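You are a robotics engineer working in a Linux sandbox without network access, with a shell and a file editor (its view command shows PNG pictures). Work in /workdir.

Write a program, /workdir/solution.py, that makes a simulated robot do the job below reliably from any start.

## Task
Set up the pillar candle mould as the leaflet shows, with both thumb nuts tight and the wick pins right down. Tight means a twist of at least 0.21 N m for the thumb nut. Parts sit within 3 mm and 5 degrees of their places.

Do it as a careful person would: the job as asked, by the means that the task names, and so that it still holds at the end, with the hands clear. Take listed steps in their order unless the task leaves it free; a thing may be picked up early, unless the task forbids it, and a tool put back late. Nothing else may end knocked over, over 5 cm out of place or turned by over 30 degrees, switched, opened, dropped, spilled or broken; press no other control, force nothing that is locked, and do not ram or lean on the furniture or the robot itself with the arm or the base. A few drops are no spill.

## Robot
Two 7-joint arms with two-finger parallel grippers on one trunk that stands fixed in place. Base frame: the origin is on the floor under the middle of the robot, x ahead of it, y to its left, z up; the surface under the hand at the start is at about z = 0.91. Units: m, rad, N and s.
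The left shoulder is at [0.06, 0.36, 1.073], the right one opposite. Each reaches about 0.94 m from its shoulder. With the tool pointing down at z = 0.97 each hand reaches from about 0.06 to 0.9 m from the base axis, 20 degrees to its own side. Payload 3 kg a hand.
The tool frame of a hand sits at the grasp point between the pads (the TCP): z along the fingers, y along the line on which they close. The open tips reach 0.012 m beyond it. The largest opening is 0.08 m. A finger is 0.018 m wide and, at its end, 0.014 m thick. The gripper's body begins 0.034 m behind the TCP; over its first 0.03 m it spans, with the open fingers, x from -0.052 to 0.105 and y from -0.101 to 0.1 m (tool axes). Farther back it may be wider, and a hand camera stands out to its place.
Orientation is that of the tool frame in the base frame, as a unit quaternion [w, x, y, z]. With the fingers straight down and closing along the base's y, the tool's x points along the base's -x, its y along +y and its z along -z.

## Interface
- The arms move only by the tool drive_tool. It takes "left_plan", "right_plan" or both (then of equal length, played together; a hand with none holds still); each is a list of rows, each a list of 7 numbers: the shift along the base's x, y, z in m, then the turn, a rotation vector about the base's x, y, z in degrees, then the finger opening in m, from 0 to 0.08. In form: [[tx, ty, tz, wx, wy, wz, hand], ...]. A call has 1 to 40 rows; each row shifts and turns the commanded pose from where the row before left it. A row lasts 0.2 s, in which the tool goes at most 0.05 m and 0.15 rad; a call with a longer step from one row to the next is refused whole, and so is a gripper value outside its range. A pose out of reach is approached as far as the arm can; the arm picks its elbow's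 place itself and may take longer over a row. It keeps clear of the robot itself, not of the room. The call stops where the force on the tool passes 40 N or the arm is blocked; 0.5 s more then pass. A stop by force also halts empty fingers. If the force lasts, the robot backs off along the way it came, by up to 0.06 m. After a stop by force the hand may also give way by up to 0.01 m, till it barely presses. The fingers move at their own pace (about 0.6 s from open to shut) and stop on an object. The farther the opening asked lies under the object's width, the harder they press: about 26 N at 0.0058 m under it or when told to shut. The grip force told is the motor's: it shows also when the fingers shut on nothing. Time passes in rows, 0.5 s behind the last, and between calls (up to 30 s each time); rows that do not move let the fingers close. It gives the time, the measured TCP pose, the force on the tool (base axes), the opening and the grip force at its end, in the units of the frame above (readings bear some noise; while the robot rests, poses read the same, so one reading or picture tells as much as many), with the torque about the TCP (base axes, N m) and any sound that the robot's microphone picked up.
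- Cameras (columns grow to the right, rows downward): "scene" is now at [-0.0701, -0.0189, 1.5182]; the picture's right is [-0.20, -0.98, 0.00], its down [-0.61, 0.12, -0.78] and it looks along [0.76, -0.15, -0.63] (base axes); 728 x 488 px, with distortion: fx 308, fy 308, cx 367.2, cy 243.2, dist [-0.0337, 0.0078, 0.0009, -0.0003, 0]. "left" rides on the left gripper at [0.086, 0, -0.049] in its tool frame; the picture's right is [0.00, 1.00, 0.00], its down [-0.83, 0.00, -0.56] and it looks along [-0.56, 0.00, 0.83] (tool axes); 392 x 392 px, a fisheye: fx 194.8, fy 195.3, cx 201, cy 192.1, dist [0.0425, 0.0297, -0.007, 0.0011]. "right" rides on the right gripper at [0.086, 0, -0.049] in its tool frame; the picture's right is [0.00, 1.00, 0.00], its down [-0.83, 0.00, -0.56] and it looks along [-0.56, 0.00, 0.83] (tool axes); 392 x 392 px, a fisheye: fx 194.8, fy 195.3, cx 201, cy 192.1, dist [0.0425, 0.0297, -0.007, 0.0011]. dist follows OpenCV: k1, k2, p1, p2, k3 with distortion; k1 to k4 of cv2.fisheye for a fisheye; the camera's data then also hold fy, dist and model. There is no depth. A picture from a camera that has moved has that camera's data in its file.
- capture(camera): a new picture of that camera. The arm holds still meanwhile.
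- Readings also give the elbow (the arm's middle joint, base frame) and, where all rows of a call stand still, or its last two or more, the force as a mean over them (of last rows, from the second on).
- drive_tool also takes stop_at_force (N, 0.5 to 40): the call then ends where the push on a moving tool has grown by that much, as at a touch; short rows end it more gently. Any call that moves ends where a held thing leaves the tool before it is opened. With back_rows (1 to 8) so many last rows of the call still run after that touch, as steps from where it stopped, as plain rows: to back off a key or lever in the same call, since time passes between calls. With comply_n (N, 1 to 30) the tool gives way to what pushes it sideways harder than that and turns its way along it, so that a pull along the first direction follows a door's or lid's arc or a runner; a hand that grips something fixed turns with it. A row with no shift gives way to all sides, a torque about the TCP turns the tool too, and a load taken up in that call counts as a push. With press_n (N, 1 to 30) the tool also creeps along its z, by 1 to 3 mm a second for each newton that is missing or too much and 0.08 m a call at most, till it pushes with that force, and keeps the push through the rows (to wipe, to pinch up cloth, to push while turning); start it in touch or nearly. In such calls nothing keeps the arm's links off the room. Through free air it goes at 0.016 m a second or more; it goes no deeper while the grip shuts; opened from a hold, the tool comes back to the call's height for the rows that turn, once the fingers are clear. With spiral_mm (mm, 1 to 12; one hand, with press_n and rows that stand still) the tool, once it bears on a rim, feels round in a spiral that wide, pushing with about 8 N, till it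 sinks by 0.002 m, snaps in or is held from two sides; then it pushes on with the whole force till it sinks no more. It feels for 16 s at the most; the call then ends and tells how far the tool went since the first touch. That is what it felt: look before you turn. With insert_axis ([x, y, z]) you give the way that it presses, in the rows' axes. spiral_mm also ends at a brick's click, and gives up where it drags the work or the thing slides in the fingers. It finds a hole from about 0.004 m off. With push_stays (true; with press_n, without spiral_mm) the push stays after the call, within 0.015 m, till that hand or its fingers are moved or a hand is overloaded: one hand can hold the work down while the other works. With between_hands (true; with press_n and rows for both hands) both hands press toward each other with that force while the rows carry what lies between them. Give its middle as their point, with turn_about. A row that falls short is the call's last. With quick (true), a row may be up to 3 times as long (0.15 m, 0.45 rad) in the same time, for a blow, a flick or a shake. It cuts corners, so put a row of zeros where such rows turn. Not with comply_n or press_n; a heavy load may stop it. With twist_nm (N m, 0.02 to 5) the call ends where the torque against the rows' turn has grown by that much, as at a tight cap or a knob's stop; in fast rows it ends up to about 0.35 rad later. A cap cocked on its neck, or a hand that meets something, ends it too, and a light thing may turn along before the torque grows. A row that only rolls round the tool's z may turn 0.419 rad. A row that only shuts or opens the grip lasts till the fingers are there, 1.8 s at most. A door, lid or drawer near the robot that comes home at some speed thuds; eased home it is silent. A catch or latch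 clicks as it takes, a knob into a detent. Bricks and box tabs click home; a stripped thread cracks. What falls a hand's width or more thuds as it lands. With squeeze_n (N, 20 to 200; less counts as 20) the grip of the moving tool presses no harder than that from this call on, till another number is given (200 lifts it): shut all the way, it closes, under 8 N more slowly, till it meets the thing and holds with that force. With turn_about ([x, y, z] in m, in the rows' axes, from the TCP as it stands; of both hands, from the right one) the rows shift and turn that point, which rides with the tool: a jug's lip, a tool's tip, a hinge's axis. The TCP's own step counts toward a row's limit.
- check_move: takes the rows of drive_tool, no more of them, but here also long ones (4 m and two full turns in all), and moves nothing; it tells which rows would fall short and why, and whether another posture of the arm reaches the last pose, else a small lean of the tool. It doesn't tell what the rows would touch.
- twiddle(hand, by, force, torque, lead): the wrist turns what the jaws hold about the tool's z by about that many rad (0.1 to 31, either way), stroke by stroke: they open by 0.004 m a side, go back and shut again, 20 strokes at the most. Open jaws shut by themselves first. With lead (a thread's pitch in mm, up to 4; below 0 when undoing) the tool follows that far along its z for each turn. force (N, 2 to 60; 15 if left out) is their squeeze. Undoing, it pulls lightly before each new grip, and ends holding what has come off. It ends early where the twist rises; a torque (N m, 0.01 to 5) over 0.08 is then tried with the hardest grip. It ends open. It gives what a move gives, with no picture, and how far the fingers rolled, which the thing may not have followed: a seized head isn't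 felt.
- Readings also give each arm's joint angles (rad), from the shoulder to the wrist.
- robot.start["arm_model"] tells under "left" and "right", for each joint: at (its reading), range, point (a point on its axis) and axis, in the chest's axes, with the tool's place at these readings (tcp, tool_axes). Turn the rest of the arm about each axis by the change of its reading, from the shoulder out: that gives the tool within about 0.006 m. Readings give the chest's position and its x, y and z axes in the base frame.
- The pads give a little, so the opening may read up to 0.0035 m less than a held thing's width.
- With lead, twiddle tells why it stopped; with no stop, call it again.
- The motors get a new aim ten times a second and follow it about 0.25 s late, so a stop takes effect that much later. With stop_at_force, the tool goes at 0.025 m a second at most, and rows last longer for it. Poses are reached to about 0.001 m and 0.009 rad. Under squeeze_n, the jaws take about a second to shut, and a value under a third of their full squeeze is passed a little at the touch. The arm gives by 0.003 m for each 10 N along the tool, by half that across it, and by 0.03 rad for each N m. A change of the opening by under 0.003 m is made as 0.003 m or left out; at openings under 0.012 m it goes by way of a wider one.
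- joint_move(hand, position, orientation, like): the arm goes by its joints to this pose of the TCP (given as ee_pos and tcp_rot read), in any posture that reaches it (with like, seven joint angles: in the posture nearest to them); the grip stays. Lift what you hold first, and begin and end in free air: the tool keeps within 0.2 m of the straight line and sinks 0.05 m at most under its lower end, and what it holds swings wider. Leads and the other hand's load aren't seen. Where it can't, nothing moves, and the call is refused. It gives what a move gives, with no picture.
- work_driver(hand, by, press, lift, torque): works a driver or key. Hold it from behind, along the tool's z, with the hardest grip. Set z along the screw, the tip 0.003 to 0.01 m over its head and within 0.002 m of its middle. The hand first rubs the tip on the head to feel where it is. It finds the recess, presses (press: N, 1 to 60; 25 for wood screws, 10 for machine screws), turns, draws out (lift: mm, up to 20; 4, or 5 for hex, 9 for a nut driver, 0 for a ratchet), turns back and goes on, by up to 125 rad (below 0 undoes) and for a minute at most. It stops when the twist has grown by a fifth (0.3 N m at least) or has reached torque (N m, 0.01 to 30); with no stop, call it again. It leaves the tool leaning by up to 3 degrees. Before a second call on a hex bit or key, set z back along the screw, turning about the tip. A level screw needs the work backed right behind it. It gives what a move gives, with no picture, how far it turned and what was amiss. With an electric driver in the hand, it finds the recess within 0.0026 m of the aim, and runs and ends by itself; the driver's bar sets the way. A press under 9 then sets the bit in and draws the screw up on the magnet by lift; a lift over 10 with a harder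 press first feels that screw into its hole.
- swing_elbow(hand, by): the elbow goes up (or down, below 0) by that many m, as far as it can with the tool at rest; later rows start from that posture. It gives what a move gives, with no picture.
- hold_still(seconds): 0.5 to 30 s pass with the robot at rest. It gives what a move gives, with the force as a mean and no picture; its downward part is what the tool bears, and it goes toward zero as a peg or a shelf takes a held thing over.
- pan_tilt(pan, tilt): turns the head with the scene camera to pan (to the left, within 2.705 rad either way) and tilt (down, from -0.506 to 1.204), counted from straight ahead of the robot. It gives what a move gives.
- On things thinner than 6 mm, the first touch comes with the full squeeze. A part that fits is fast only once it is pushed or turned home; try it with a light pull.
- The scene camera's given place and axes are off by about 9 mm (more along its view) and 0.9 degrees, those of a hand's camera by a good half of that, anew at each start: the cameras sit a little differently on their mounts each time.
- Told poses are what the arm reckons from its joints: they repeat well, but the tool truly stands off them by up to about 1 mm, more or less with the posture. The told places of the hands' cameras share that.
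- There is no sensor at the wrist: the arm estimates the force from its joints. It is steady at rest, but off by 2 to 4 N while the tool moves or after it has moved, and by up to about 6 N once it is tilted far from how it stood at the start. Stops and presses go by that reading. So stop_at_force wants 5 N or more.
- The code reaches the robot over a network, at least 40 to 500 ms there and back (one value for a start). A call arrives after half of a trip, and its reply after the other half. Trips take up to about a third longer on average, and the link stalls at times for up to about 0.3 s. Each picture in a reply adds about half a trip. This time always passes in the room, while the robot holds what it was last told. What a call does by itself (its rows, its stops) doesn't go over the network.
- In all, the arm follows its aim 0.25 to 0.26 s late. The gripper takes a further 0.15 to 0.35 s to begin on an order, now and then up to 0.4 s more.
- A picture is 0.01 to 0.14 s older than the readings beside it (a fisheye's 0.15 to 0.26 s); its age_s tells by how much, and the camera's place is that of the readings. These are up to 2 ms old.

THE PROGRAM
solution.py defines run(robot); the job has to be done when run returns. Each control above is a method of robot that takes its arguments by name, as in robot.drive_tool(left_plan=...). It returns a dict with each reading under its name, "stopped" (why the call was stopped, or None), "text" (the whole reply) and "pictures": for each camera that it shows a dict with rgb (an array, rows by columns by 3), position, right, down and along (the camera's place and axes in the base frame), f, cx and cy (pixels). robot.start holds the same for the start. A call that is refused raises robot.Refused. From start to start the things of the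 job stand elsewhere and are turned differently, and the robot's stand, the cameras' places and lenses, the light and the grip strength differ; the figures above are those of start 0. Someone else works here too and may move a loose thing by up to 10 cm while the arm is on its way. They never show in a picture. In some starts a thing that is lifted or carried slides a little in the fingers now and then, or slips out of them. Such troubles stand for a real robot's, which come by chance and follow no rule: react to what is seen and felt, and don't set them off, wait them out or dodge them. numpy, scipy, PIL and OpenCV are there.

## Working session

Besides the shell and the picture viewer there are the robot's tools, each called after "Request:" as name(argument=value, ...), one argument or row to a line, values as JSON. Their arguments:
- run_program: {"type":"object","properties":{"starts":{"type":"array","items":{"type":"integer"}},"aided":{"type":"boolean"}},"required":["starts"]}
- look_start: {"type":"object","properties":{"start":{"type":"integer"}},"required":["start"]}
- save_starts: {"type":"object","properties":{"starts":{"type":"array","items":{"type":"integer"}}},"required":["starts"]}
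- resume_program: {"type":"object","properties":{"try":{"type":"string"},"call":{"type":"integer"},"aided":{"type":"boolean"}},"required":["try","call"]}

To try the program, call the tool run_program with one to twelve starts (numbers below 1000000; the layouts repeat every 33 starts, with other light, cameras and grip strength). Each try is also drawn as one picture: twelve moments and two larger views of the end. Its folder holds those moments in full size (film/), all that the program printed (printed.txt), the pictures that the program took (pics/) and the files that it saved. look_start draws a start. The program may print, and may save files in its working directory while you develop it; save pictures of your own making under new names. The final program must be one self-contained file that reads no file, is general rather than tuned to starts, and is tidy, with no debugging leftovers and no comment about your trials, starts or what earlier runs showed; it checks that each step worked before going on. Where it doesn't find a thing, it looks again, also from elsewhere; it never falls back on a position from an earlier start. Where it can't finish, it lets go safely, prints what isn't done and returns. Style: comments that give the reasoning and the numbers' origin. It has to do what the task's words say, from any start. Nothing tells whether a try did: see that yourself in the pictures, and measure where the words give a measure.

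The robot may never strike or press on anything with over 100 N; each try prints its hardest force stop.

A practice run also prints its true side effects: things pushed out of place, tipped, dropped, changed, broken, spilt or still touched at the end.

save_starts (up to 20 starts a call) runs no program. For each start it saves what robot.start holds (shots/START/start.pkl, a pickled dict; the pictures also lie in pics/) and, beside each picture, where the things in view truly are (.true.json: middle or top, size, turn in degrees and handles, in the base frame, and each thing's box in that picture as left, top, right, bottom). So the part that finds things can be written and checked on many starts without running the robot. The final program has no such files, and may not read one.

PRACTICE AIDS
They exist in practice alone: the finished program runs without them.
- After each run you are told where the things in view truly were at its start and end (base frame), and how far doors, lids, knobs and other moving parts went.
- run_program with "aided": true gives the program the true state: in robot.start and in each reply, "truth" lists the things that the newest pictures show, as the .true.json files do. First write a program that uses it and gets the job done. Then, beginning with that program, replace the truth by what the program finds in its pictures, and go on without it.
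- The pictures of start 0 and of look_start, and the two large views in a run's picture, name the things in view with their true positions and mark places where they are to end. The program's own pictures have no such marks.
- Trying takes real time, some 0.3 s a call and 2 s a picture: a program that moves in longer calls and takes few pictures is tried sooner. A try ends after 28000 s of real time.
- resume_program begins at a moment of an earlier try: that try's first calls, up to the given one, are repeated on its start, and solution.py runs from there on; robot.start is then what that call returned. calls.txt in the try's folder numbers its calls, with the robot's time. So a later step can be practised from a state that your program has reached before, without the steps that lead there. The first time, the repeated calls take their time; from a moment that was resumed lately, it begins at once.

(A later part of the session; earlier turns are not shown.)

```bash
cd /workdir && cat src/20_vision.py
```

```text
# ---------------------------------------------------------------------------------------------
# Seeing
# ---------------------------------------------------------------------------------------------
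CAMERA_PLACE = np.array([0.086, 0, -0.049])                    # in the tool frame, as described
CAMERA_AXES = np.array([[0, 1, 0], [-0.8272, 0, -0.5619], [-0.5619, 0, 0.8272]]).T
WORKTOP = (0.40, 1.06, -0.72, 0.30)                            # x and y range that the arms can work in
CELL = 0.002                                                   # of the maps on which parts are sought

# The parts' colours against the worktop's, as the hand cameras show them.
PAINT = {"red": (0.64, 0.26, 0.24), "yellow": (0.72, 0.60, 0.24), "blue": (0.25, 0.36, 0.61),
         "nut": (0.73, 0.59, 0.28), "bar": (0.49, 0.78, 0.59), "holder": (0.76, 0.62, 0.48)}
# Edges are sought in the mix of red, green and blue in which a part's own colour cancels, so that
# its shading makes none.  The clear tubes only tint what is behind them.  The pins' heads are
# dark, which against the green bar shows in the green alone.
EDGE_MIX = {name: 1.2 * unit(np.multiply(rgb, sum(rgb) / np.dot(rgb, rgb)) - 1) for name, rgb in PAINT.items()}
EDGE_MIX.update(tube=np.array([-1, 0, 1]), pin=np.array([0, -0.6, 0]))


class View:
    """A hand camera's picture with its pose.  mount (shift, turn) corrects the camera's seat."""

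    def __init__(self, picture, tcp, opening, mount):
        self.focal = np.array([picture["f"], picture["fy"]])
        self.centre = np.array([picture["cx"], picture["cy"]])
        self.dist, self.mount = np.array(picture["dist"]), mount
        u, _, vt = np.linalg.svd(np.array([picture["right"], picture["down"], picture["along"]]).T)
        self.told_axes = u @ vt                    # told with one decimal more than the tool's turn
        self.tcp, self.tool = np.array(tcp), self.told_axes @ CAMERA_AXES.T
        self.clear = self.mask(picture["rgb"].shape[:2], opening)
        rgb = picture["rgb"].astype(np.float32) + 4          # the offset calms the hue of dark pixels
        self.rgb = cv2.GaussianBlur(rgb / self.white(rgb), (0, 0), 0.6)
        self.darkest = cv2.blur(picture["rgb"].min(2), (3, 3))     # the darkest of the three colours, as taken
        self.maps = {}

    @property
    def eye(self):
        return self.tcp + self.tool @ CAMERA_PLACE + self.told_axes @ self.mount[:3]

    @property
    def axes(self):
        return self.told_axes @ Rotation.from_rotvec(self.mount[3:]).as_matrix()

    def project(self, points):
        """OpenCV's fisheye model."""
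        q = (np.asarray(points) - self.eye) @ self.axes
        off = np.hypot(q[..., 0], q[..., 1]) + 1e-12
        angle = np.arctan2(off, q[..., 2])
        bent = angle * np.polyval([*self.dist[::-1], 1], np.minimum(angle, 1.5) ** 2)
        return (q[..., :2] * (bent / off)[..., None] * self.focal + self.centre).astype(np.float32)

    def mask(self, shape, opening):
        """1 where the picture shows the room: inside the lens's circle and off the hand itself."""
        clear = np.zeros(shape, np.uint8)
        cv2.circle(clear, tuple(int(c) for c in self.centre), int(1.08 * self.focal[0]), 1, -1)
        strips = [(-0.024, 0.024, y, y + 0.02, -0.06, -0.034) for y in np.arange(-0.11, 0.1, 0.02)]
        for box in strips + finger_boxes(opening):
            corners = np.stack(np.meshgrid(box[0:2], box[2:4], box[4:6]), -1).reshape(-1, 3)
            hull = cv2.convexHull(self.project(self.tcp + corners @ self.tool.T).round().astype(np.int32))
            cv2.fillConvexPoly(clear, hull, 0)
            if box in strips:
                left, top, width, height = cv2.boundingRect(hull)
                clear[max(top + height // 2, 0):, max(left, 0):max(left + width, 0)] = 0
        return cv2.erode(clear, np.ones((7, 7), np.uint8), borderValue=0).astype(np.float32)

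    def white(self, rgb):
        """The worktop's colour, which fills most of what lies below the hand."""
        grid = np.stack(np.meshgrid(np.arange(0.52, 0.84, 0.008), np.arange(-0.54, 0.15, 0.008), TABLE), -1)[:, :, 0]
        pixels = self.project(grid)
        weight = sample(self.clear, pixels) / np.linalg.norm(grid - self.eye, axis=-1) ** 2
        colours, weight = sample(rgb, pixels)[weight > 0], weight[weight > 0]
        if len(colours) < 50:
            return np.percentile(rgb[self.clear > 0], 60, axis=0).astype(np.float32)
        pale = colours.min(1) > 0.7 * colours.max(1)
        order = np.argsort(colours.sum(1))
        rank = np.cumsum((weight * (pale + 1e-3))[order])
        return np.median(colours[order][(rank > 0.4 * rank[-1]) & (rank < 0.8 * rank[-1]) & (pale[order] | (pale.sum() < 20))], 0)

    def likeness(self, colour):
        """For each pixel, 0 to 1: how well its hue, taken against the worktop's, suits a kind of part."""
        if colour not in self.maps:
            log = np.log(cv2.GaussianBlur(self.rgb, (0, 0), 0.7))
            red, blue, light = log[..., 0] - log[..., 1], log[..., 2] - log[..., 1], log.mean(2)
            warm = ramp(red, -0.02, 0.06) * ramp(red, 0.55, 0.4)
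            self.maps = {
                "red": ramp(red, 0.45, 0.7),
                "yellow": warm * ramp(blue, -0.55, -0.85),
                "blue": ramp(blue, 0.33, 0.48),
                "nut": warm * ramp(blue, -0.22, -0.5),
                "holder": ramp(red, 0.1, 0.17) * ramp(red, 0.45, 0.35) * ramp(blue, -0.18, -0.28) * ramp(blue, -0.65, -0.5),
                "bar": ramp(red, -0.2, -0.35) * ramp(blue, -0.03, -0.13),
                "tube": ramp(blue - red, 0.06, 0.3) * ramp(blue, 0.45, 0.3) * ramp(blue, -0.05, 0.03),
                "pin": ramp(light, -0.6, -0.95) * ramp(abs(red) + abs(blue), 0.45, 0.25)}
        return self.maps[colour]


def sample(image, pixels, how=cv2.INTER_LINEAR):
    """The image's values at an (n, m, 2) array of pixel places; 0 outside."""
    return cv2.remap(image, pixels.astype(np.float32), None, how)


def match_edges(view, things, scene, reach):
    """Seek the things' outlines in a picture, up to reach pixels to either side of where they should be.

    Gives for each outline point in sight: whose it is, the point, the pixels that it moves per
    metre, how many pixels away the edge lies, and whether there is an edge at all.
    """
    eye, parts = view.eye, []
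    for index, thing in enumerate(things):
        away = np.linalg.norm(thing.middle - eye)
        if away < 0.55:                            # beyond that a pixel spans 3 mm
            outline = thing.outline(eye, 3 * away / view.focal[0])
            parts.append((np.full(len(outline[0]), index), *outline))
    if not sum(len(part[0]) for part in parts):
        return None
    owner, points, tangents, normals, plain = (np.concatenate(part) for part in zip(*parts))
    pixels = view.project(points)
    seen = sample(view.clear, pixels[None])[0] > 0.99
    for other in scene:
        foreign = seen & (owner != (things.index(other) if other in things else -1))
        if foreign.any():
            seen[foreign] = other.entry(eye, points[foreign], -0.0005) > 0.999
    if not seen.any():
        return None
    owner, points, tangents, normals, plain, pixels = (a[seen] for a in (owner, points, tangents, normals, plain, pixels))
    along = unit(view.project(points + 0.0005 * tangents) - pixels)
    across = (view.project(points + 0.0005 * normals) - pixels) / 0.0005
    across -= along * (across * along).sum(1, keepdims=True)
    scale = np.linalg.norm(across, axis=1)
    steps = np.arange(-reach - 1.5, reach + 1.6, 0.5)
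    line = pixels[:, None] + steps[None, :, None] * unit(across)[:, None]
    profile = sum(sample(view.rgb, line + k * along[:, None], cv2.INTER_CUBIC) for k in (-1, 0, 1)) / 3
    drop, steps = profile[:, :-4] - profile[:, 4:], steps[2:-2]
    strength = np.linalg.norm(drop, axis=2) / 2    # bare metal may be lighter or darker than the worktop
    for index, thing in enumerate(things):
        own = (owner == index) & ~plain
        if own.any() and thing.colour in EDGE_MIX:
            strength[own] = drop[own] @ EDGE_MIX[thing.colour]
        if own.any() and thing.colour in PAINT:    # the part's colour has to lie inside the edge
            strength[own] *= cv2.blur(sample(view.likeness(thing.colour), line[own, :-4]), (5, 1)) > 0.15
    strength *= sample(view.clear, line[:, 2:-2]) > 0.99
    best = (strength * np.exp(-0.5 * (steps / (1.3 * reach)) ** 2)).argmax(1)
    found = (best > 0) & (best < len(steps) - 1)
    rows, best = np.arange(len(best)), np.clip(best, 1, len(steps) - 2)
    before, peak, after = (strength[rows, best + k] for k in (-1, 0, 1))
    offset = steps[best] + np.clip(0.25 * (before - after) / (before - 2 * peak + after - 1e-9), -0.5, 0.5)
    offset += 0.25 * ~plain                        # the light worktop bleeds a quarter pixel over a part
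    found &= peak > np.array([0.025 if thing.kind in ("tube", "plate") else 0.05 for thing in things])[owner]
    tells = found | (sample(view.darkest, pixels[None])[0] < 240)      # burnt out to white, no edge can show
    return tuple(a[tells] for a in (owner, points, normals * scale[:, None], offset, found))


SLIDE = np.eye(6)[[0, 1]]                          # motions (shift, turn) of a round part on the worktop
SLIDE_AND_TURN = np.eye(6)[[0, 1, 5]]              # and of a long one
LIFT, ANY_MOTION = np.eye(6)[[2]], np.eye(6)


def fit(views, groups, scene, reaches=(6, 4, 2.5, 2), mounts=()):
    """Move groups of things, and the cameras' seats, until the outlines lie on the pictures' edges.

    groups holds (things, motions): the things of a group move as one, by the given motions about
    the first one's middle.  Robust least squares, with the search narrowing from round to round.
    """
    things = [thing for members, _ in groups for thing in members]
    group_of = np.array([g for g, (members, _) in enumerate(groups) for _ in members])
    first = np.cumsum([0] + [len(motions) for _, motions in groups] + [6] * len(mounts))
    # A pixel of doubt per edge point weighs against 2 cm or 0.2 rad of doubt about a motion.
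    damping = np.concatenate([abs(motions) @ np.repeat([50.0, 5.0], 3) for _, motions in groups]
                             + [np.repeat([100.0, 50.0], 3)] * len(mounts)) ** 2
    for reach in reaches:
        jacobians, offsets, seen, hits = [], [], np.zeros(len(things)), np.zeros(len(things))
        for view in views:
            match = match_edges(view, things, scene, reach)
            if match is None:
                continue
            owner, points, gain, offset, found = match
            seen += np.bincount(owner, minlength=len(things))
            near = abs(offset) < np.maximum(1.2, 0.0009 * np.linalg.norm(gain, axis=1))    # close up, the chamfers show
            hits += np.bincount(owner[found & near], minlength=len(things))
            jacobian = np.zeros((len(owner), first[-1]))
            for g, (members, motions) in enumerate(groups):
                own = group_of[owner] == g
                lever = np.cross(points[own] - members[0].middle, gain[own])
                jacobian[own, first[g]:first[g + 1]] = np.hstack([gain[own], lever]) @ motions.T
            for m, mount in enumerate(mounts, len(groups)):
                if mount is view.mount:
                    lever = np.cross(points - view.eye, gain)
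                    jacobian[:, first[m]:first[m + 1]] = -np.hstack([gain @ view.told_axes, lever @ view.told_axes])
            jacobians.append(jacobian[found])
            offsets.append(offset[found])
        for thing, hit, count in zip(things, hits, seen):
            thing.support, thing.sighted = hit / max(count, 15), count         # a few points prove nothing
        if not jacobians:
            return
        jacobian, offset, step = np.vstack(jacobians), np.concatenate(offsets), np.zeros(first[-1])
        for width in np.array([1, 0.5, 0.25, 0.25, 0.25]) * reach:
            weighted = jacobian.T / (1 + ((offset - jacobian @ step) / width) ** 2)
            step = np.linalg.solve(weighted @ jacobian + np.diag(damping), weighted @ offset)
        for g, (members, motions) in enumerate(groups):
            motion, pivot = step[first[g]:first[g + 1]] @ motions, members[0].middle
            rotation = Rotation.from_rotvec(motion[3:]).as_matrix()
            for thing in members:
                thing.p, thing.R = pivot + rotation @ (thing.p - pivot) + motion[:3], rotation @ thing.R
        for m, mount in enumerate(mounts, len(groups)):
            mount += step[first[m]:first[m + 1]]


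class Map:
    """A grid over the worktop, on which pictures are laid out as seen at some height."""

    def __init__(self, bounds=WORKTOP):
        self.xy = np.stack(np.meshgrid(np.arange(*bounds[:2], CELL), np.arange(*bounds[2:], CELL)), -1)
        self.top = np.ones(self.xy.shape[:2], np.uint8)        # 1 on the worktop

    def find_top(self, views):
        """The worktop is the hull of the largest pale patch; the wall beyond it has the tubes' tint."""
        pale = self.mean(views, [view.rgb.min(2) for view in views], 0) > 0.75
        pale = cv2.morphologyEx(pale.astype(np.uint8), cv2.MORPH_OPEN, np.ones((9, 9), np.uint8))
        patches = cv2.findContours(pale, cv2.RETR_EXTERNAL, cv2.CHAIN_APPROX_SIMPLE)[0]
        if patches:
            self.top = cv2.fillConvexPoly(0 * pale, cv2.convexHull(max(patches, key=cv2.contourArea)), 1)

    def lay(self, view, image, height):
        """The image on the level at height, and how much each cell counts: near and unhidden ones most."""
        points = np.dstack([self.xy, np.full(self.xy.shape[:2], TABLE + height)])
        pixels = view.project(points)
        weight = sample(view.clear, pixels) * np.minimum(0.3 / np.linalg.norm(points - view.eye, axis=2), 1) ** 3
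        return sample(image, pixels), weight.astype(np.float32)

    def mean(self, views, images, height):
        layers = [self.lay(view, image, height) for view, image in zip(views, images)]
        return sum(value * weight for value, weight in layers) / (sum(weight for _, weight in layers) + 0.03)

    def colour(self, views, colour, height):
        """The views' mean likeness.  Only what truly is at that height adds up; drawings do not."""
        return self.top * self.mean(views, [view.likeness(colour) for view in views], height)

    def grain(self, views, height):
        """The views' mean edge direction, as cosine and sine of twice its angle, so that light-to-dark
        and dark-to-light agree."""
        total, weights = 0, 0.03
        for view in views:
            grey, weight = self.lay(view, np.log(view.rgb.mean(2)), height)
            dx, dy = (cv2.Sobel(cv2.GaussianBlur(grey, (0, 0), 0.7), cv2.CV_32F, k, 1 - k, scale=1 / 8) for k in (1, 0))
            weight = cv2.erode(weight, np.ones((5, 5), np.uint8))
            total = total + np.dstack([dx * dx - dy * dy, 2 * dx * dy]) * (weight / (dx * dx + dy * dy + 0.02 ** 2))[..., None]
            weights = weights + weight
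        return cv2.GaussianBlur(total / weights[..., None], (0, 0), 0.8)

    def distance(self, thing):
        """Of each cell from a thing's main solid, level with that solid's middle."""
        points = np.dstack([self.xy, np.full(self.xy.shape[:2], thing.middle[2])])
        solid = thing.solids[0]
        q = abs(thing.local(points) - solid.centre)
        if solid.round:
            q[..., 0], q[..., 1] = np.hypot(q[..., 0], q[..., 1]), 0
        return np.linalg.norm(np.maximum(q - solid.half, 0), axis=2)

    def peak(self, score):
        index = np.unravel_index(score.argmax(), score.shape)
        return float(score[index]), np.append(self.xy[index], TABLE)


def stencil(thing, margin):
    """Plus over a thing's footprint, minus over a band round it: a blob of just that size scores 1."""
    solid = thing.solids[0]
    span = np.ceil((np.linalg.norm(solid.half) + 2 * margin) / CELL) * CELL
    distance = Map((-span, span + CELL / 2, -span, span + CELL / 2)).distance(
        thing.moved(thing.p - thing.middle * [1, 1, 0]))
    inside, band = distance == 0, (distance > margin) & (distance < 2 * margin)
    return (inside / inside.sum() - band / band.sum()).astype(np.float32)


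def plate_stencil(yaw):
    """The directions of the plate's top edges and pocket rims, in the form that Map.grain gives."""
    span = int(0.135 / CELL)
    corners = [np.array([0.125 * a, 0.042 * b, 0]) for a, b in ((-1, -1), (1, -1), (1, 1), (-1, 1))]
    curves = [segment(corners[k - 1], corners[k], CELL) for k in range(4)]
    curves += [circle(POCKET_AT[size] * X, POCKET_RADIUS[size] - 0.001, CELL) for size in SIZES]
    points, tangents = (np.vstack(part) @ turn(Z, yaw).T for part in zip(*curves))
    kernel = np.zeros((2 * span + 1, 2 * span + 1, 2), np.float32)
    cells, (tx, ty) = np.round(points / CELL).astype(int) + span, tangents.T[:2]
    np.add.at(kernel, (cells[:, 1], cells[:, 0]), np.stack([ty * ty - tx * tx, -2 * tx * ty], 1) / len(points))
    return kernel


def correlate(image, kernel):
    return cv2.filter2D(image, -1, kernel, borderType=cv2.BORDER_CONSTANT)


def seek(views, thing, grid, known, count=1):
    """The count likeliest places on the grid, off the known things, of a thing at its present
    height and tilt: (score, thing)."""
    if thing.kind == "plate":
        grain = grid.grain(views, PLATE_HEIGHT)
        options = [(turn(Z, yaw), sum(correlate(grain[..., k], plate_stencil(yaw)[..., k]) for k in (0, 1)))
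                   for yaw in range(0, 360, 3)]
    else:
        levels = (-0.036, -0.01, 0.02) if thing.kind == "tube" and not thing.has_heading else (0,)
        likeness = np.mean([grid.colour(views, thing.colour, thing.middle[2] - TABLE + level) for level in levels], 0)
        turns = [turn(Z, yaw) @ thing.R for yaw in range(0, 180 if thing.has_heading else 1, 12 if thing.solids[0].round else 3)]
        options = [(R, correlate(likeness.astype(np.float32), stencil(thing.moved(thing.p, R), 0.008))) for R in turns]
    scores, results = np.array([score for _, score in options]), []
    least = thing.solids[0].half[:2].min()
    free = np.all([grid.distance(other) > 0.6 * least for other in known] + [np.ones(scores.shape[1:], bool)], 0)
    for _ in range(count):
        best = (scores * free).reshape(len(options), -1).max(1).argmax()
        score, place = grid.peak(scores[best] * free)
        results.append((score, thing.centred(np.append(place[:2], thing.middle[2]), options[best][0])))
        free &= grid.distance(results[-1][1]) > least
    return results


def line_strength(view, points, aside):
    """How clearly a thin line, lighter or darker than both its sides, runs through each of an (n, m, 3) array of points."""
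    left, middle, right = (sample(view.rgb, view.project(points + k * aside)) for k in (-1, 0, 1))
    strength = np.linalg.norm(middle - (left + right) / 2, axis=2) - np.linalg.norm(left - right, axis=2) / 2
    return np.clip(strength, 0, 0.12) * (sample(view.clear, view.project(points)) > 0.99)


def turn_to_shaft(views, pin, span):
    """Turn a lying pin about its head, by up to span either way, to where its shaft shows."""
    turns = np.array([turn(Z, yaw) @ pin.R for yaw in np.arange(-span, span, 0.5)])
    points = pin.middle - turns[:, None, :, 2] * np.arange(0.014, PIN_SHAFT + 0.008, 0.002)[:, None]
    aside = 0.0045 * unit(np.cross(Z, turns[:, None, :, 2]))
    strengths = sum(line_strength(view, points, aside) for view in views).mean(1)
    found = pin.centred(pin.middle, turns[strengths.argmax()])
    pin.p, pin.R = found.p, found.R


def find_leaflet(views):
    """The leaflet, as the leaning plane on which the pictures' ink agrees best, or None."""
    def ink(view):
        grey, clear = np.log(view.rgb.min(2)), view.clear
        fine, coarse = (cv2.GaussianBlur(grey * clear, (0, 0), k) / (cv2.GaussianBlur(clear, (0, 0), k) + 1e-3) for k in (3, 9))
        return np.clip(fine - coarse, -0.1, 0.1)

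    def agreement(x, yaw):
        """For each upright strip of the plane, the mean product of the ink in pairs of pictures."""
        sheet = Thing("leaflet", p=(x, np.mean(WORKTOP[2:]), TABLE), R=turn(Z, yaw) @ turn(Y, LEAFLET_LEAN))
        points = sheet.world(np.stack(np.meshgrid(0, across, np.arange(0.01, 0.29, 0.012)), -1)[:, 0])
        values, weights = [], []
        for view, image in zip(views, inks):
            pixels = view.project(points)
            weights.append(sample(view.clear, pixels) * np.minimum(0.35 / np.linalg.norm(points - view.eye, axis=2), 1) ** 2)
            values.append(sample(image, pixels) * weights[-1])
        pairs = [np.sum(a, 0) ** 2 - np.sum(np.square(a), 0) for a in (values, weights)]
        strips = np.convolve((pairs[0] / (pairs[1] + 0.3)).mean(1), np.ones(41) / 41, "same")      # the sheet's width
        return strips.max(), x, yaw, sheet.moved(sheet.world(across[strips.argmax()] * Y))

    inks, across = [ink(view) for view in views], np.arange(-0.45, 0.45, 0.01)
    coarse = [agreement(x, yaw) for x in np.arange(0.70, 1.02, 0.012) for yaw in range(-20, 21, 5)]
    _, x0, yaw0, _ = max(coarse, key=lambda result: result[0])
    score, _, _, sheet = max((agreement(x0 + x, yaw0 + yaw) for x in np.linspace(-0.008, 0.008, 5) for yaw in (-3, -1.5, 0, 1.5, 3)),
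                             key=lambda result: result[0])
    return sheet if score > 2 * np.median([result[0] for result in coarse]) else None
```

Request:
run_program(
  starts=[306,307,308,309,310,311,312,313,314,315,316,317],
)

```text
start 306: the program ran to its end; ended at 918 s after 600 calls; force stops 0; side effects: none; picture: runs/057_start306/film.png
truly, at the start (base frame, m): mould plate middle [0.695, -0.197, 0.978], turned -87.0 degrees; red silicone cone middle [0.679, 0.021, 0.922], turned -116.0 degrees; narrow mould tube middle [0.503, -0.041, 0.95], turned 16.0 degrees; yellow silicone cone middle [0.779, -0.007, 0.922], turned -159.0 degrees; medium mould tube middle [0.532, 0.144, 0.95], turned -10.0 degrees; blue silicone cone middle [0.583, 0.017, 0.922], turned -162.0 degrees; wide mould tube middle [0.652, 0.17, 0.95], turned 108.0 degrees; clamp bar middle [0.537, -0.238, 0.916], turned -103.0 degrees; wick pin middle [0.767, -0.381, 0.977], turned -34.0 degrees; wick pin middle [0.739, -0.422, 0.977], turned -34.0 degrees; wick pin middle [0.716, -0.458, 0.977], turned -34.0 degrees; thumb nut middle [0.618, -0.413, 0.917], turned -159.0 degrees; thumb nut middle [0.628, -0.521, 0.917], turned 129.0 degrees; pin holder middle [0.74, -0.421, 0.932], turned -124.0 degrees
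truly, at the end (base frame, m): mould plate middle [0.693, -0.196, 0.978], turned -87.0 degrees; red silicone cone middle [0.689, -0.132, 0.934], turned 112.0 degrees; narrow mould tube middle [0.689, -0.131, 0.976], turned -112.0 degrees; yellow silicone cone middle [0.694, -0.195, 0.934], turned 46.0 degrees; medium mould tube middle [0.694, -0.195, 0.976], turned -42.0 degrees; blue silicone cone middle [0.698, -0.26, 0.934], turned -180.0 degrees; wide mould tube middle [0.698, -0.26, 0.976], turned -49.0 degrees; clamp bar middle [0.694, -0.196, 1.022], turned -87.0 degrees; wick pin middle [0.69, -0.132, 0.987], turned -87.0 degrees; wick pin middle [0.694, -0.196, 0.987], turned 143.0 degrees; wick pin middle [0.698, -0.26, 0.987], turned 74.0 degrees; thumb nut middle [0.687, -0.09, 1.035], turned -115.0 degrees; thumb nut middle [0.7, -0.302, 1.035], turned 144.0 degrees
truly, parts that move: sink unit cupboard door turns from 0 (shut) to 94 (open) degrees: 0 at the start, 0 to 0 on the way, 0 at the end
The nuts hold 0.40 and 0.40 N m.
The mould is set up.

start 307: the program ran to its end; ended at 984 s after 616 calls; force stops 1, the hardest at 40 N; side effects: none; picture: runs/057_start307/film.png
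truly, at the start (base frame, m): mould plate middle [0.678, -0.175, 0.978], turned -90.0 degrees; red silicone cone middle [0.655, 0.013, 0.922], turned -30.0 degrees; narrow mould tube middle [0.587, 0.109, 0.95], turned 39.0 degrees; yellow silicone cone middle [0.797, -0.203, 0.922], turned 62.0 degrees; medium mould tube middle [0.704, 0.148, 0.95], turned -163.0 degrees; blue silicone cone middle [0.572, 0.026, 0.922], turned 108.0 degrees; wide mould tube middle [0.749, 0.06, 0.95], turned -51.0 degrees; clamp bar middle [0.525, -0.197, 0.916], turned -81.0 degrees; wick pin middle [0.763, -0.386, 0.977], turned 11.0 degrees; wick pin middle [0.772, -0.435, 0.977], turned 11.0 degrees; wick pin middle [0.78, -0.477, 0.977], turned 11.0 degrees; thumb nut middle [0.635, -0.36, 0.917], turned -159.0 degrees; thumb nut middle [0.563, -0.493, 0.917], turned 153.0 degrees
truly, at the end (base frame, m): mould plate middle [0.678, -0.176, 0.978], turned -90.0 degrees; red silicone cone middle [0.678, -0.111, 0.934], turned 122.0 degrees; narrow mould tube middle [0.678, -0.111, 0.976], turned -97.0 degrees; yellow silicone cone middle [0.678, -0.176, 0.934], turned -2.0 degrees; medium mould tube middle [0.678, -0.177, 0.976], turned 133.0 degrees; blue silicone cone middle [0.678, -0.24, 0.934], turned -46.0 degrees; wide mould tube middle [0.679, -0.24, 0.976], turned 161.0 degrees; clamp bar middle [0.679, -0.176, 1.022], turned -90.0 degrees; wick pin middle [0.679, -0.112, 0.987], turned 90.0 degrees; wick pin middle [0.679, -0.241, 0.987], turned -90.0 degrees; wick pin middle [0.679, -0.177, 0.987], turned -90.0 degrees; thumb nut middle [0.678, -0.07, 1.035], turned -160.0 degrees; thumb nut middle [0.678, -0.282, 1.035], turned 170.0 degrees
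truly, parts that move: sink unit cupboard door turns from 0 (shut) to 94 (open) degrees: 0 at the start, 0 to 0 on the way, 0 at the end
Trying again: the medium tube is not where it was.
The nuts hold 0.38 and 0.40 N m.
The mould is set up.

start 308: the program ran to its end; ended at 1098 s after 611 calls; force stops 0; side effects: none; picture: runs/057_start308/film.png
truly, at the start (base frame, m): mould plate middle [0.685, -0.192, 0.978], turned -90.0 degrees; red silicone cone middle [0.762, -0.017, 0.922], turned -120.0 degrees; narrow mould tube middle [0.781, -0.097, 0.95], turned 97.0 degrees; yellow silicone cone middle [0.576, -0.117, 0.922], turned -168.0 degrees; medium mould tube middle [0.579, 0.14, 0.95], turned 66.0 degrees; blue silicone cone middle [0.595, 0.03, 0.922], turned -62.0 degrees; wide mould tube middle [0.692, 0.064, 0.95], turned -168.0 degrees; clamp bar middle [0.521, -0.436, 0.916], turned 89.0 degrees; wick pin middle [0.747, -0.377, 0.977], turned -14.0 degrees; wick pin middle [0.735, -0.426, 0.977], turned -14.0 degrees; wick pin middle [0.725, -0.467, 0.977], turned -14.0 degrees; thumb nut middle [0.595, -0.225, 0.917], turned 98.0 degrees; thumb nut middle [0.636, -0.471, 0.917], turned -1.0 degrees
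truly, at the end (base frame, m): mould plate middle [0.683, -0.194, 0.978], turned -90.0 degrees; red silicone cone middle [0.682, -0.131, 0.934], turned -140.0 degrees; narrow mould tube middle [0.682, -0.131, 0.976], turned -171.0 degrees; yellow silicone cone middle [0.683, -0.195, 0.934], turned -170.0 degrees; medium mould tube middle [0.683, -0.195, 0.976], turned 37.0 degrees; blue silicone cone middle [0.684, -0.259, 0.934], turned -61.0 degrees; wide mould tube middle [0.683, -0.259, 0.976], turned 117.0 degrees; clamp bar middle [0.683, -0.194, 1.022], turned 90.0 degrees; wick pin middle [0.683, -0.195, 0.987], turned 90.0 degrees; wick pin middle [0.682, -0.131, 0.987], turned 90.0 degrees; wick pin middle [0.684, -0.259, 0.987], turned 90.0 degrees; thumb nut middle [0.682, -0.088, 1.035], turned 136.0 degrees; thumb nut middle [0.684, -0.3, 1.035], turned 9.0 degrees
truly, parts that move: sink unit cupboard door turns from 0 (shut) to 94 (open) degrees: 0 at the start, 0 to 0 on the way, 0 at the end
Trying again: the narrow tube is not where it was.
The nuts hold 0.56 and 0.42 N m.
The mould is set up.

start 309: the program ran to its end; ended at 510 s after 233 calls; force stops 0; side effects: none; picture: runs/057_start309/film.png
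truly, at the start (base frame, m): mould plate middle [0.749, -0.144, 0.978], turned 90.0 degrees; red silicone cone middle [0.646, -0.075, 0.922], turned 172.0 degrees; narrow mould tube middle [0.774, 0.032, 0.95], turned 76.0 degrees; yellow silicone cone middle [0.642, -0.164, 0.922], turned -48.0 degrees; medium mould tube middle [0.498, 0.027, 0.95], turned 28.0 degrees; blue silicone cone middle [0.601, 0.038, 0.922], turned -115.0 degrees; wide mould tube middle [0.669, 0.138, 0.95], turned 31.0 degrees; clamp bar middle [0.556, -0.182, 0.916], turned -86.0 degrees; wick pin middle [0.69, -0.383, 0.977], turned 20.0 degrees; wick pin middle [0.707, -0.429, 0.977], turned 20.0 degrees; wick pin middle [0.721, -0.469, 0.977], turned 20.0 degrees; thumb nut middle [0.627, -0.244, 0.917], turned -21.0 degrees; thumb nut middle [0.658, -0.54, 0.917], turned 157.0 degrees; pin holder middle [0.706, -0.428, 0.932], turned -70.0 degrees
truly, at the end (base frame, m): mould plate middle [0.749, -0.144, 0.978], turned 90.0 degrees; red silicone cone middle [0.749, -0.208, 0.934], turned 170.0 degrees; narrow mould tube middle [0.774, 0.032, 0.95], turned 76.0 degrees; yellow silicone cone middle [0.749, -0.143, 0.934], turned -41.0 degrees; medium mould tube middle [0.497, 0.028, 0.95], turned 27.0 degrees; blue silicone cone middle [0.587, 0.016, 0.939], turned -60.0 degrees; wide mould tube middle [0.669, 0.138, 0.95], turned 31.0 degrees; clamp bar middle [0.556, -0.182, 0.916], turned -86.0 degrees; wick pin middle [0.69, -0.383, 0.977], turned 20.0 degrees; wick pin middle [0.707, -0.429, 0.977], turned 20.0 degrees; wick pin middle [0.721, -0.469, 0.977], turned 20.0 degrees; thumb nut middle [0.627, -0.244, 0.917], turned -21.0 degrees; thumb nut middle [0.658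, -0.54, 0.917], turned 157.0 degrees
truly, parts that move: sink unit cupboard door turns from 0 (shut) to 94 (open) degrees: 0 at the start, 0 to 0 on the way, 0 at the end
Trying again: the wide cone slipped out of the fingers.
Trying again: the hand did not get where it was sent.
Trying again: the hand did not get where it was sent.
Trying again: the hand did not get where it was sent.
Trying again: the hand did not get where it was sent.
Trying again: the hand did not get where it was sent.
Trying again: the hand did not get where it was sent.
Trying again: the hand did not get where it was sent.
Trying again: the hand did not get where it was sent.
Trying again: the hand did not get where it was sent.
Trying again: the hand did not get where it was sent.
Trying again: the hand did not get where it was sent.
Trying again: the hand did not get where it was sent.
Trying again: the hand did not get where it was sent.
Trying again: the hand did not get where it was sent.
Trying again: the hand did not get where it was sent.
Trying again: the hand did not get where it was sent.
Trying again: the hand did not get where it was sent.
Trying again: the hand did not get where it was sent.
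Trying again: the hand did not get where it was sent.
Stopping: too much keeps going wrong.
While withdrawing: the hand did not get where it was sent.
Not done: wide cone, narrow tube, medium tube, wide tube, bar, nut, nut, pin, pin, pin, tightening the nuts

start 310: the program ran to its end; ended at 1180 s after 663 calls; force stops 0; side effects: none; picture: runs/057_start310/film.png
truly, at the start (base frame, m): mould plate middle [0.649, -0.147, 0.978], turned -92.0 degrees; red silicone cone middle [0.763, -0.065, 0.922], turned 171.0 degrees; narrow mould tube middle [0.746, -0.227, 0.95], turned -138.0 degrees; yellow silicone cone middle [0.742, 0.135, 0.922], turned -57.0 degrees; medium mould tube middle [0.513, 0.101, 0.95], turned -140.0 degrees; blue silicone cone middle [0.545, 0.013, 0.922], turned -1.0 degrees; wide mould tube middle [0.655, 0.133, 0.95], turned 95.0 degrees; clamp bar middle [0.536, -0.154, 0.916], turned -80.0 degrees; wick pin middle [0.736, -0.352, 0.977], turned 7.0 degrees; wick pin middle [0.742, -0.402, 0.977], turned 7.0 degrees; wick pin middle [0.747, -0.444, 0.977], turned 7.0 degrees; thumb nut middle [0.565, -0.311, 0.917], turned -153.0 degrees; thumb nut middle [0.542, -0.513, 0.917], turned 91.0 degrees; pin holder middle [0.741, -0.4, 0.932], turned -83.0 degrees; leaflet middle [0.962, -0.098, 1.043], turned -87.0 degrees
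truly, at the end (base frame, m): mould plate middle [0.65, -0.148, 0.978], turned -92.0 degrees; red silicone cone middle [0.654, -0.083, 0.934], turned -3.0 degrees; narrow mould tube middle [0.654, -0.084, 0.976], turned 113.0 degrees; yellow silicone cone middle [0.651, -0.148, 0.934], turned 152.0 degrees; medium mould tube middle [0.651, -0.148, 0.976], turned -165.0 degrees; blue silicone cone middle [0.648, -0.212, 0.934], turned 40.0 degrees; wide mould tube middle [0.648, -0.211, 0.976], turned -2.0 degrees; clamp bar middle [0.651, -0.148, 1.022], turned -92.0 degrees; wick pin middle [0.651, -0.148, 0.987], turned 88.0 degrees; wick pin middle [0.649, -0.212, 0.987], turned 111.0 degrees; wick pin middle [0.654, -0.084, 0.987], turned 87.0 degrees; thumb nut middle [0.655, -0.042, 1.035], turned -175.0 degrees; thumb nut middle [0.646, -0.254, 1.035], turned 119.0 degrees
truly, parts that move: sink unit cupboard door turns from 0 (shut) to 94 (open) degrees: 0 at the start, 0 to 0 on the way, 0 at the end
The nuts hold 0.33 and 0.29 N m.
The mould is set up.

start 311: the program ran to its end; ended at 1463 s after 995 calls; force stops 0; side effects: none; picture: runs/057_start311/film.png
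truly, at the start (base frame, m): mould plate middle [0.663, -0.217, 0.978], turned -86.0 degrees; red silicone cone middle [0.792, -0.117, 0.922], turned -2.0 degrees; narrow mould tube middle [0.792, -0.289, 0.95], turned -110.0 degrees; yellow silicone cone middle [0.733, -0.005, 0.922], turned 160.0 degrees; medium mould tube middle [0.519, -0.015, 0.95], turned 95.0 degrees; blue silicone cone middle [0.616, 0.024, 0.922], turned 16.0 degrees; wide mould tube middle [0.895, 0.103, 0.95], turned -84.0 degrees; clamp bar middle [0.509, -0.261, 0.916], turned -88.0 degrees; wick pin middle [0.685, -0.418, 0.977], turned 30.0 degrees; wick pin middle [0.71, -0.461, 0.977], turned 30.0 degrees; wick pin middle [0.731, -0.498, 0.977], turned 30.0 degrees; thumb nut middle [0.601, -0.386, 0.917], turned -119.0 degrees; thumb nut middle [0.574, -0.51, 0.917], turned -8.0 degrees; pin holder middle [0.709, -0.459, 0.932], turned -60.0 degrees
truly, at the end (base frame, m): mould plate middle [0.664, -0.217, 0.978], turned -86.0 degrees; red silicone cone middle [0.66, -0.153, 0.934], turned -171.0 degrees; narrow mould tube middle [0.66, -0.152, 0.976], turned 84.0 degrees; yellow silicone cone middle [0.665, -0.217, 0.934], turned 106.0 degrees; medium mould tube middle [0.665, -0.217, 0.976], turned 71.0 degrees; blue silicone cone middle [0.67, -0.28, 0.934], turned 60.0 degrees; wide mould tube middle [0.67, -0.28, 0.976], turned 6.0 degrees; clamp bar middle [0.665, -0.217, 1.022], turned -86.0 degrees; wick pin middle [0.661, -0.153, 0.987], turned 91.0 degrees; wick pin middle [0.666, -0.217, 0.987], turned 93.0 degrees; wick pin middle [0.67, -0.281, 0.987], turned -91.0 degrees; thumb nut middle [0.656, -0.111, 1.035], turned -139.0 degrees; thumb nut middle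 [0.673, -0.322, 1.035], turned 6.0 degrees
truly, parts that move: sink unit cupboard door turns from 0 (shut) to 94 (open) degrees: 0 at the start, 0 to 0 on the way, 0 at the end
Trying again: the bar slipped out of the fingers.
The nuts hold 0.34 and 0.26 N m.
Trying again: the pin does not sit on its seat.
Trying again: the pin does not sit on its seat.
The mould is set up.

start 312: the program ran to its end; ended at 979 s after 653 calls; force stops 0; side effects: none; picture: runs/057_start312/film.png
truly, at the start (base frame, m): mould plate middle [0.682, -0.167, 0.978], turned -90.0 degrees; red silicone cone middle [0.794, -0.215, 0.922], turned -73.0 degrees; narrow mould tube middle [0.726, 0.061, 0.95], turned 49.0 degrees; yellow silicone cone middle [0.817, -0.131, 0.922], turned -25.0 degrees; medium mould tube middle [0.886, 0.125, 0.95], turned -159.0 degrees; blue silicone cone middle [0.55, 0.116, 0.922], turned -113.0 degrees; wide mould tube middle [0.58, 0.005, 0.95], turned 80.0 degrees; clamp bar middle [0.552, -0.198, 0.916], turned -110.0 degrees; wick pin middle [0.691, -0.404, 0.977], turned -25.0 degrees; wick pin middle [0.67, -0.449, 0.977], turned -25.0 degrees; wick pin middle [0.652, -0.487, 0.977], turned -25.0 degrees; thumb nut middle [0.568, -0.377, 0.917], turned 2.0 degrees; thumb nut middle [0.536, -0.475, 0.917], turned 6.0 degrees; pin holder middle [0.671, -0.447, 0.932], turned -115.0 degrees
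truly, at the end (base frame, m): mould plate middle [0.686, -0.168, 0.978], turned -90.0 degrees; red silicone cone middle [0.686, -0.104, 0.934], turned 110.0 degrees; narrow mould tube middle [0.686, -0.104, 0.976], turned 175.0 degrees; yellow silicone cone middle [0.686, -0.168, 0.934], turned 8.0 degrees; medium mould tube middle [0.687, -0.168, 0.976], turned -59.0 degrees; blue silicone cone middle [0.686, -0.232, 0.934], turned -129.0 degrees; wide mould tube middle [0.686, -0.232, 0.976], turned 57.0 degrees; clamp bar middle [0.687, -0.168, 1.022], turned -90.0 degrees; wick pin middle [0.687, -0.104, 0.987], turned 90.0 degrees; wick pin middle [0.686, -0.168, 0.987], turned 90.0 degrees; wick pin middle [0.686, -0.232, 0.987], turned 90.0 degrees; thumb nut middle [0.686, -0.062, 1.035], turned 54.0 degrees; thumb nut middle [0.686, -0.274, 1.035], turned 13.0 degrees; pin holder middle [0.673, -0.443, 0.932], turned -115.0 degrees
truly, parts that move: sink unit cupboard door turns from 0 (shut) to 94 (open) degrees: 0 at the start, 0 to 0 on the way, 0 at the end
The nuts hold 0.38 and 0.25 N m.
The mould is set up.

start 313: the program ran to its end; ended at 1212 s after 682 calls; force stops 0; side effects: none; picture: runs/057_start313/film.png
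truly, at the start (base frame, m): mould plate middle [0.659, -0.161, 0.978], turned -88.0 degrees; red silicone cone middle [0.886, 0.106, 0.922], turned 123.0 degrees; narrow mould tube middle [0.768, 0.039, 0.95], turned -175.0 degrees; yellow silicone cone middle [0.763, -0.156, 0.922], turned 3.0 degrees; medium mould tube middle [0.583, 0.052, 0.95], turned -86.0 degrees; blue silicone cone middle [0.674, 0.043, 0.922], turned 71.0 degrees; wide mould tube middle [0.606, 0.141, 0.95], turned 63.0 degrees; clamp bar middle [0.538, -0.111, 0.916], turned -70.0 degrees; wick pin middle [0.745, -0.36, 0.977], turned 12.0 degrees; wick pin middle [0.755, -0.409, 0.977], turned 12.0 degrees; wick pin middle [0.764, -0.45, 0.977], turned 12.0 degrees; thumb nut middle [0.545, -0.292, 0.917], turned 16.0 degrees; thumb nut middle [0.686, -0.519, 0.917], turned 9.0 degrees; pin holder middle [0.755, -0.407, 0.932], turned -78.0 degrees
truly, at the end (base frame, m): mould plate middle [0.656, -0.161, 0.978], turned -86.0 degrees; red silicone cone middle [0.651, -0.097, 0.934], turned -49.0 degrees; narrow mould tube middle [0.65, -0.097, 0.976], turned 60.0 degrees; yellow silicone cone middle [0.656, -0.161, 0.934], turned 7.0 degrees; medium mould tube middle [0.656, -0.161, 0.976], turned -105.0 degrees; blue silicone cone middle [0.661, -0.225, 0.934], turned -11.0 degrees; wide mould tube middle [0.661, -0.224, 0.976], turned 12.0 degrees; clamp bar middle [0.656, -0.161, 1.022], turned -86.0 degrees; wick pin middle [0.652, -0.097, 0.987], turned 94.0 degrees; wick pin middle [0.656, -0.162, 0.987], turned 95.0 degrees; wick pin middle [0.661, -0.225, 0.987], turned -86.0 degrees; thumb nut middle [0.648, -0.055, 1.035], turned -13.0 degrees; thumb nut middle [0.663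, -0.267, 1.035], turned 29.0 degrees
truly, parts that move: sink unit cupboard door turns from 0 (shut) to 94 (open) degrees: 0 at the start, 0 to 0 on the way, 0 at the end
Trying again: the narrow tube is not where it was.
The nuts hold 0.41 and 0.46 N m.
The mould is set up.

start 314: the program ran to its end; ended at 1016 s after 648 calls; force stops 0; side effects: none; picture: runs/057_start314/film.png
truly, at the start (base frame, m): mould plate middle [0.665, -0.144, 0.978], turned -77.0 degrees; red silicone cone middle [0.776, 0.04, 0.922], turned 85.0 degrees; narrow mould tube middle [0.56, 0.141, 0.95], turned -29.0 degrees; yellow silicone cone middle [0.812, -0.104, 0.922], turned 87.0 degrees; medium mould tube middle [0.66, 0.14, 0.95], turned -32.0 degrees; blue silicone cone middle [0.578, 0.041, 0.922], turned -88.0 degrees; wide mould tube middle [0.654, 0.04, 0.95], turned 90.0 degrees; clamp bar middle [0.546, -0.139, 0.916], turned -99.0 degrees; wick pin middle [0.725, -0.335, 0.977], turned 23.0 degrees; wick pin middle [0.745, -0.381, 0.977], turned 23.0 degrees; wick pin middle [0.761, -0.42, 0.977], turned 23.0 degrees; thumb nut middle [0.558, -0.312, 0.917], turned -88.0 degrees; thumb nut middle [0.571, -0.521, 0.917], turned -145.0 degrees; pin holder middle [0.744, -0.379, 0.932], turned -67.0 degrees
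truly, at the end (base frame, m): mould plate middle [0.665, -0.144, 0.978], turned -77.0 degrees; red silicone cone middle [0.651, -0.081, 0.934], turned -159.0 degrees; narrow mould tube middle [0.651, -0.08, 0.976], turned -158.0 degrees; yellow silicone cone middle [0.665, -0.143, 0.934], turned 128.0 degrees; medium mould tube middle [0.665, -0.143, 0.976], turned -140.0 degrees; blue silicone cone middle [0.679, -0.206, 0.934], turned 120.0 degrees; wide mould tube middle [0.68, -0.206, 0.976], turned 98.0 degrees; clamp bar middle [0.666, -0.143, 1.022], turned -77.0 degrees; wick pin middle [0.652, -0.081, 0.987], turned 103.0 degrees; wick pin middle [0.68, -0.206, 0.987], turned 95.0 degrees; wick pin middle [0.666, -0.143, 0.987], turned 103.0 degrees; thumb nut middle [0.688, -0.247, 1.035], turned -82.0 degrees; thumb nut middle [0.642, -0.04, 1.035], turned -143.0 degrees
truly, parts that move: sink unit cupboard door turns from 0 (shut) to 94 (open) degrees: 0 at the start, 0 to 0 on the way, 0 at the end
Trying again: the bar is not where it was.
The nuts hold 0.43 and 0.33 N m.
The mould is set up.

start 315: the program ran to its end; ended at 1066 s after 647 calls; force stops 0; side effects: none; picture: runs/057_start315/film.png
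truly, at the start (base frame, m): mould plate middle [0.728, -0.175, 0.978], turned -90.0 degrees; red silicone cone middle [0.83, -0.085, 0.922], turned 82.0 degrees; narrow mould tube middle [0.853, 0.058, 0.95], turned -13.0 degrees; yellow silicone cone middle [0.819, -0.243, 0.922], turned 105.0 degrees; medium mould tube middle [0.63, 0.142, 0.95], turned 39.0 degrees; blue silicone cone middle [0.66, 0.045, 0.922], turned -34.0 degrees; wide mould tube middle [0.724, 0.139, 0.95], turned -19.0 degrees; clamp bar middle [0.633, -0.144, 0.916], turned 95.0 degrees; wick pin middle [0.818, -0.366, 0.977], turned -32.0 degrees; wick pin middle [0.791, -0.408, 0.977], turned -32.0 degrees; wick pin middle [0.769, -0.444, 0.977], turned -32.0 degrees; thumb nut middle [0.58, -0.233, 0.917], turned -96.0 degrees; thumb nut middle [0.626, -0.4, 0.917], turned 73.0 degrees; pin holder middle [0.792, -0.407, 0.932], turned -122.0 degrees
truly, at the end (base frame, m): mould plate middle [0.729, -0.176, 0.978], turned -90.0 degrees; red silicone cone middle [0.73, -0.113, 0.934], turned -165.0 degrees; narrow mould tube middle [0.729, -0.113, 0.976], turned -31.0 degrees; yellow silicone cone middle [0.73, -0.177, 0.934], turned 9.0 degrees; medium mould tube middle [0.73, -0.176, 0.976], turned -49.0 degrees; blue silicone cone middle [0.73, -0.24, 0.934], turned -58.0 degrees; wide mould tube middle [0.729, -0.24, 0.976], turned 174.0 degrees; clamp bar middle [0.729, -0.176, 1.022], turned 90.0 degrees; wick pin middle [0.729, -0.176, 0.987], turned -91.0 degrees; wick pin middle [0.729, -0.241, 0.987], turned -90.0 degrees; wick pin middle [0.73, -0.112, 0.987], turned 89.0 degrees; thumb nut middle [0.729, -0.282, 1.035], turned -108.0 degrees; thumb nut middle [0.73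, -0.07, 1.035], turned 92.0 degrees
truly, parts that move: sink unit cupboard door turns from 0 (shut) to 94 (open) degrees: 0 at the start, 0 to 0 on the way, 0 at the end
Trying again: the medium tube is not where it was.
The nuts hold 0.42 and 0.33 N m.
The mould is set up.

start 316: the program ran to its end; ended at 1219 s after 679 calls; force stops 0; side effects: none; picture: runs/057_start316/film.png
truly, at the start (base frame, m): mould plate middle [0.652, -0.177, 0.978], turned -95.0 degrees; red silicone cone middle [0.768, -0.206, 0.922], turned 6.0 degrees; narrow mould tube middle [0.7, 0.103, 0.95], turned 166.0 degrees; yellow silicone cone middle [0.792, 0.048, 0.922], turned -174.0 degrees; medium mould tube middle [0.61, 0.147, 0.95], turned -144.0 degrees; blue silicone cone middle [0.512, 0.037, 0.922], turned -96.0 degrees; wide mould tube middle [0.82, 0.147, 0.95], turned 120.0 degrees; clamp bar middle [0.556, -0.184, 0.916], turned -84.0 degrees; wick pin middle [0.752, -0.365, 0.977], turned -40.0 degrees; wick pin middle [0.72, -0.403, 0.977], turned -40.0 degrees; wick pin middle [0.693, -0.436, 0.977], turned -40.0 degrees; thumb nut middle [0.59, -0.379, 0.917], turned -25.0 degrees; thumb nut middle [0.562, -0.487, 0.917], turned 139.0 degrees; pin holder middle [0.721, -0.402, 0.932], turned -130.0 degrees
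truly, at the end (base frame, m): mould plate middle [0.652, -0.177, 0.978], turned -95.0 degrees; red silicone cone middle [0.657, -0.113, 0.934], turned -81.0 degrees; narrow mould tube middle [0.657, -0.113, 0.976], turned -79.0 degrees; yellow silicone cone middle [0.652, -0.178, 0.934], turned -97.0 degrees; medium mould tube middle [0.652, -0.178, 0.976], turned 155.0 degrees; blue silicone cone middle [0.646, -0.241, 0.934], turned -130.0 degrees; wide mould tube middle [0.647, -0.241, 0.976], turned -172.0 degrees; clamp bar middle [0.652, -0.177, 1.022], turned -95.0 degrees; wick pin middle [0.647, -0.241, 0.987], turned 85.0 degrees; wick pin middle [0.652, -0.178, 0.987], turned 106.0 degrees; wick pin middle [0.657, -0.113, 0.987], turned 86.0 degrees; thumb nut middle [0.661, -0.072, 1.035], turned 25.0 degrees; thumb nut middle [0.642, -0.283, 1.035], turned 151.0 degrees
truly, parts that move: sink unit cupboard door turns from 0 (shut) to 94 (open) degrees: 0 at the start, 0 to 0 on the way, 0 at the end
Trying again: the medium cone slipped out of the fingers.
The nuts hold 0.31 and 0.27 N m.
The mould is set up.

start 317: the program ran to its end; ended at 1132 s after 707 calls; force stops 0; side effects: none; picture: runs/057_start317/film.png
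truly, at the start (base frame, m): mould plate middle [0.685, -0.175, 0.978], turned -87.0 degrees; red silicone cone middle [0.73, -0.362, 0.922], turned -86.0 degrees; narrow mould tube middle [0.783, -0.213, 0.95], turned 127.0 degrees; yellow silicone cone middle [0.863, 0.039, 0.922], turned 69.0 degrees; medium mould tube middle [0.528, 0.064, 0.95], turned -4.0 degrees; blue silicone cone middle [0.521, -0.033, 0.922], turned -54.0 degrees; wide mould tube middle [0.672, 0.046, 0.95], turned 47.0 degrees; clamp bar middle [0.553, -0.216, 0.916], turned 103.0 degrees; wick pin middle [0.781, -0.444, 0.977], turned -27.0 degrees; wick pin middle [0.758, -0.488, 0.977], turned -27.0 degrees; wick pin middle [0.739, -0.526, 0.977], turned -27.0 degrees; thumb nut middle [0.636, -0.482, 0.917], turned 27.0 degrees; thumb nut middle [0.61, -0.417, 0.917], turned 58.0 degrees; pin holder middle [0.759, -0.486, 0.932], turned -117.0 degrees
truly, at the end (base frame, m): mould plate middle [0.684, -0.176, 0.978], turned -87.0 degrees; red silicone cone middle [0.681, -0.112, 0.934], turned 144.0 degrees; narrow mould tube middle [0.681, -0.113, 0.976], turned -83.0 degrees; yellow silicone cone middle [0.685, -0.176, 0.934], turned -5.0 degrees; medium mould tube middle [0.685, -0.177, 0.976], turned -30.0 degrees; blue silicone cone middle [0.688, -0.24, 0.934], turned -50.0 degrees; wide mould tube middle [0.688, -0.24, 0.976], turned 13.0 degrees; clamp bar middle [0.685, -0.177, 1.022], turned 93.0 degrees; wick pin middle [0.681, -0.113, 0.987], turned -86.0 degrees; wick pin middle [0.685, -0.176, 0.987], turned -99.0 degrees; wick pin middle [0.688, -0.241, 0.987], turned 73.0 degrees; thumb nut middle [0.691, -0.282, 1.035], turned 60.0 degrees; thumb nut middle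 [0.678, -0.071, 1.035], turned 75.0 degrees
truly, parts that move: sink unit cupboard door turns from 0 (shut) to 94 (open) degrees: 0 at the start, 0 to 0 on the way, 0 at the end
Trying again: the medium cone is not where it was.
Trying again: the nut slipped out of the fingers.
The nuts hold 0.54 and 0.42 N m.
The mould is set up.
```

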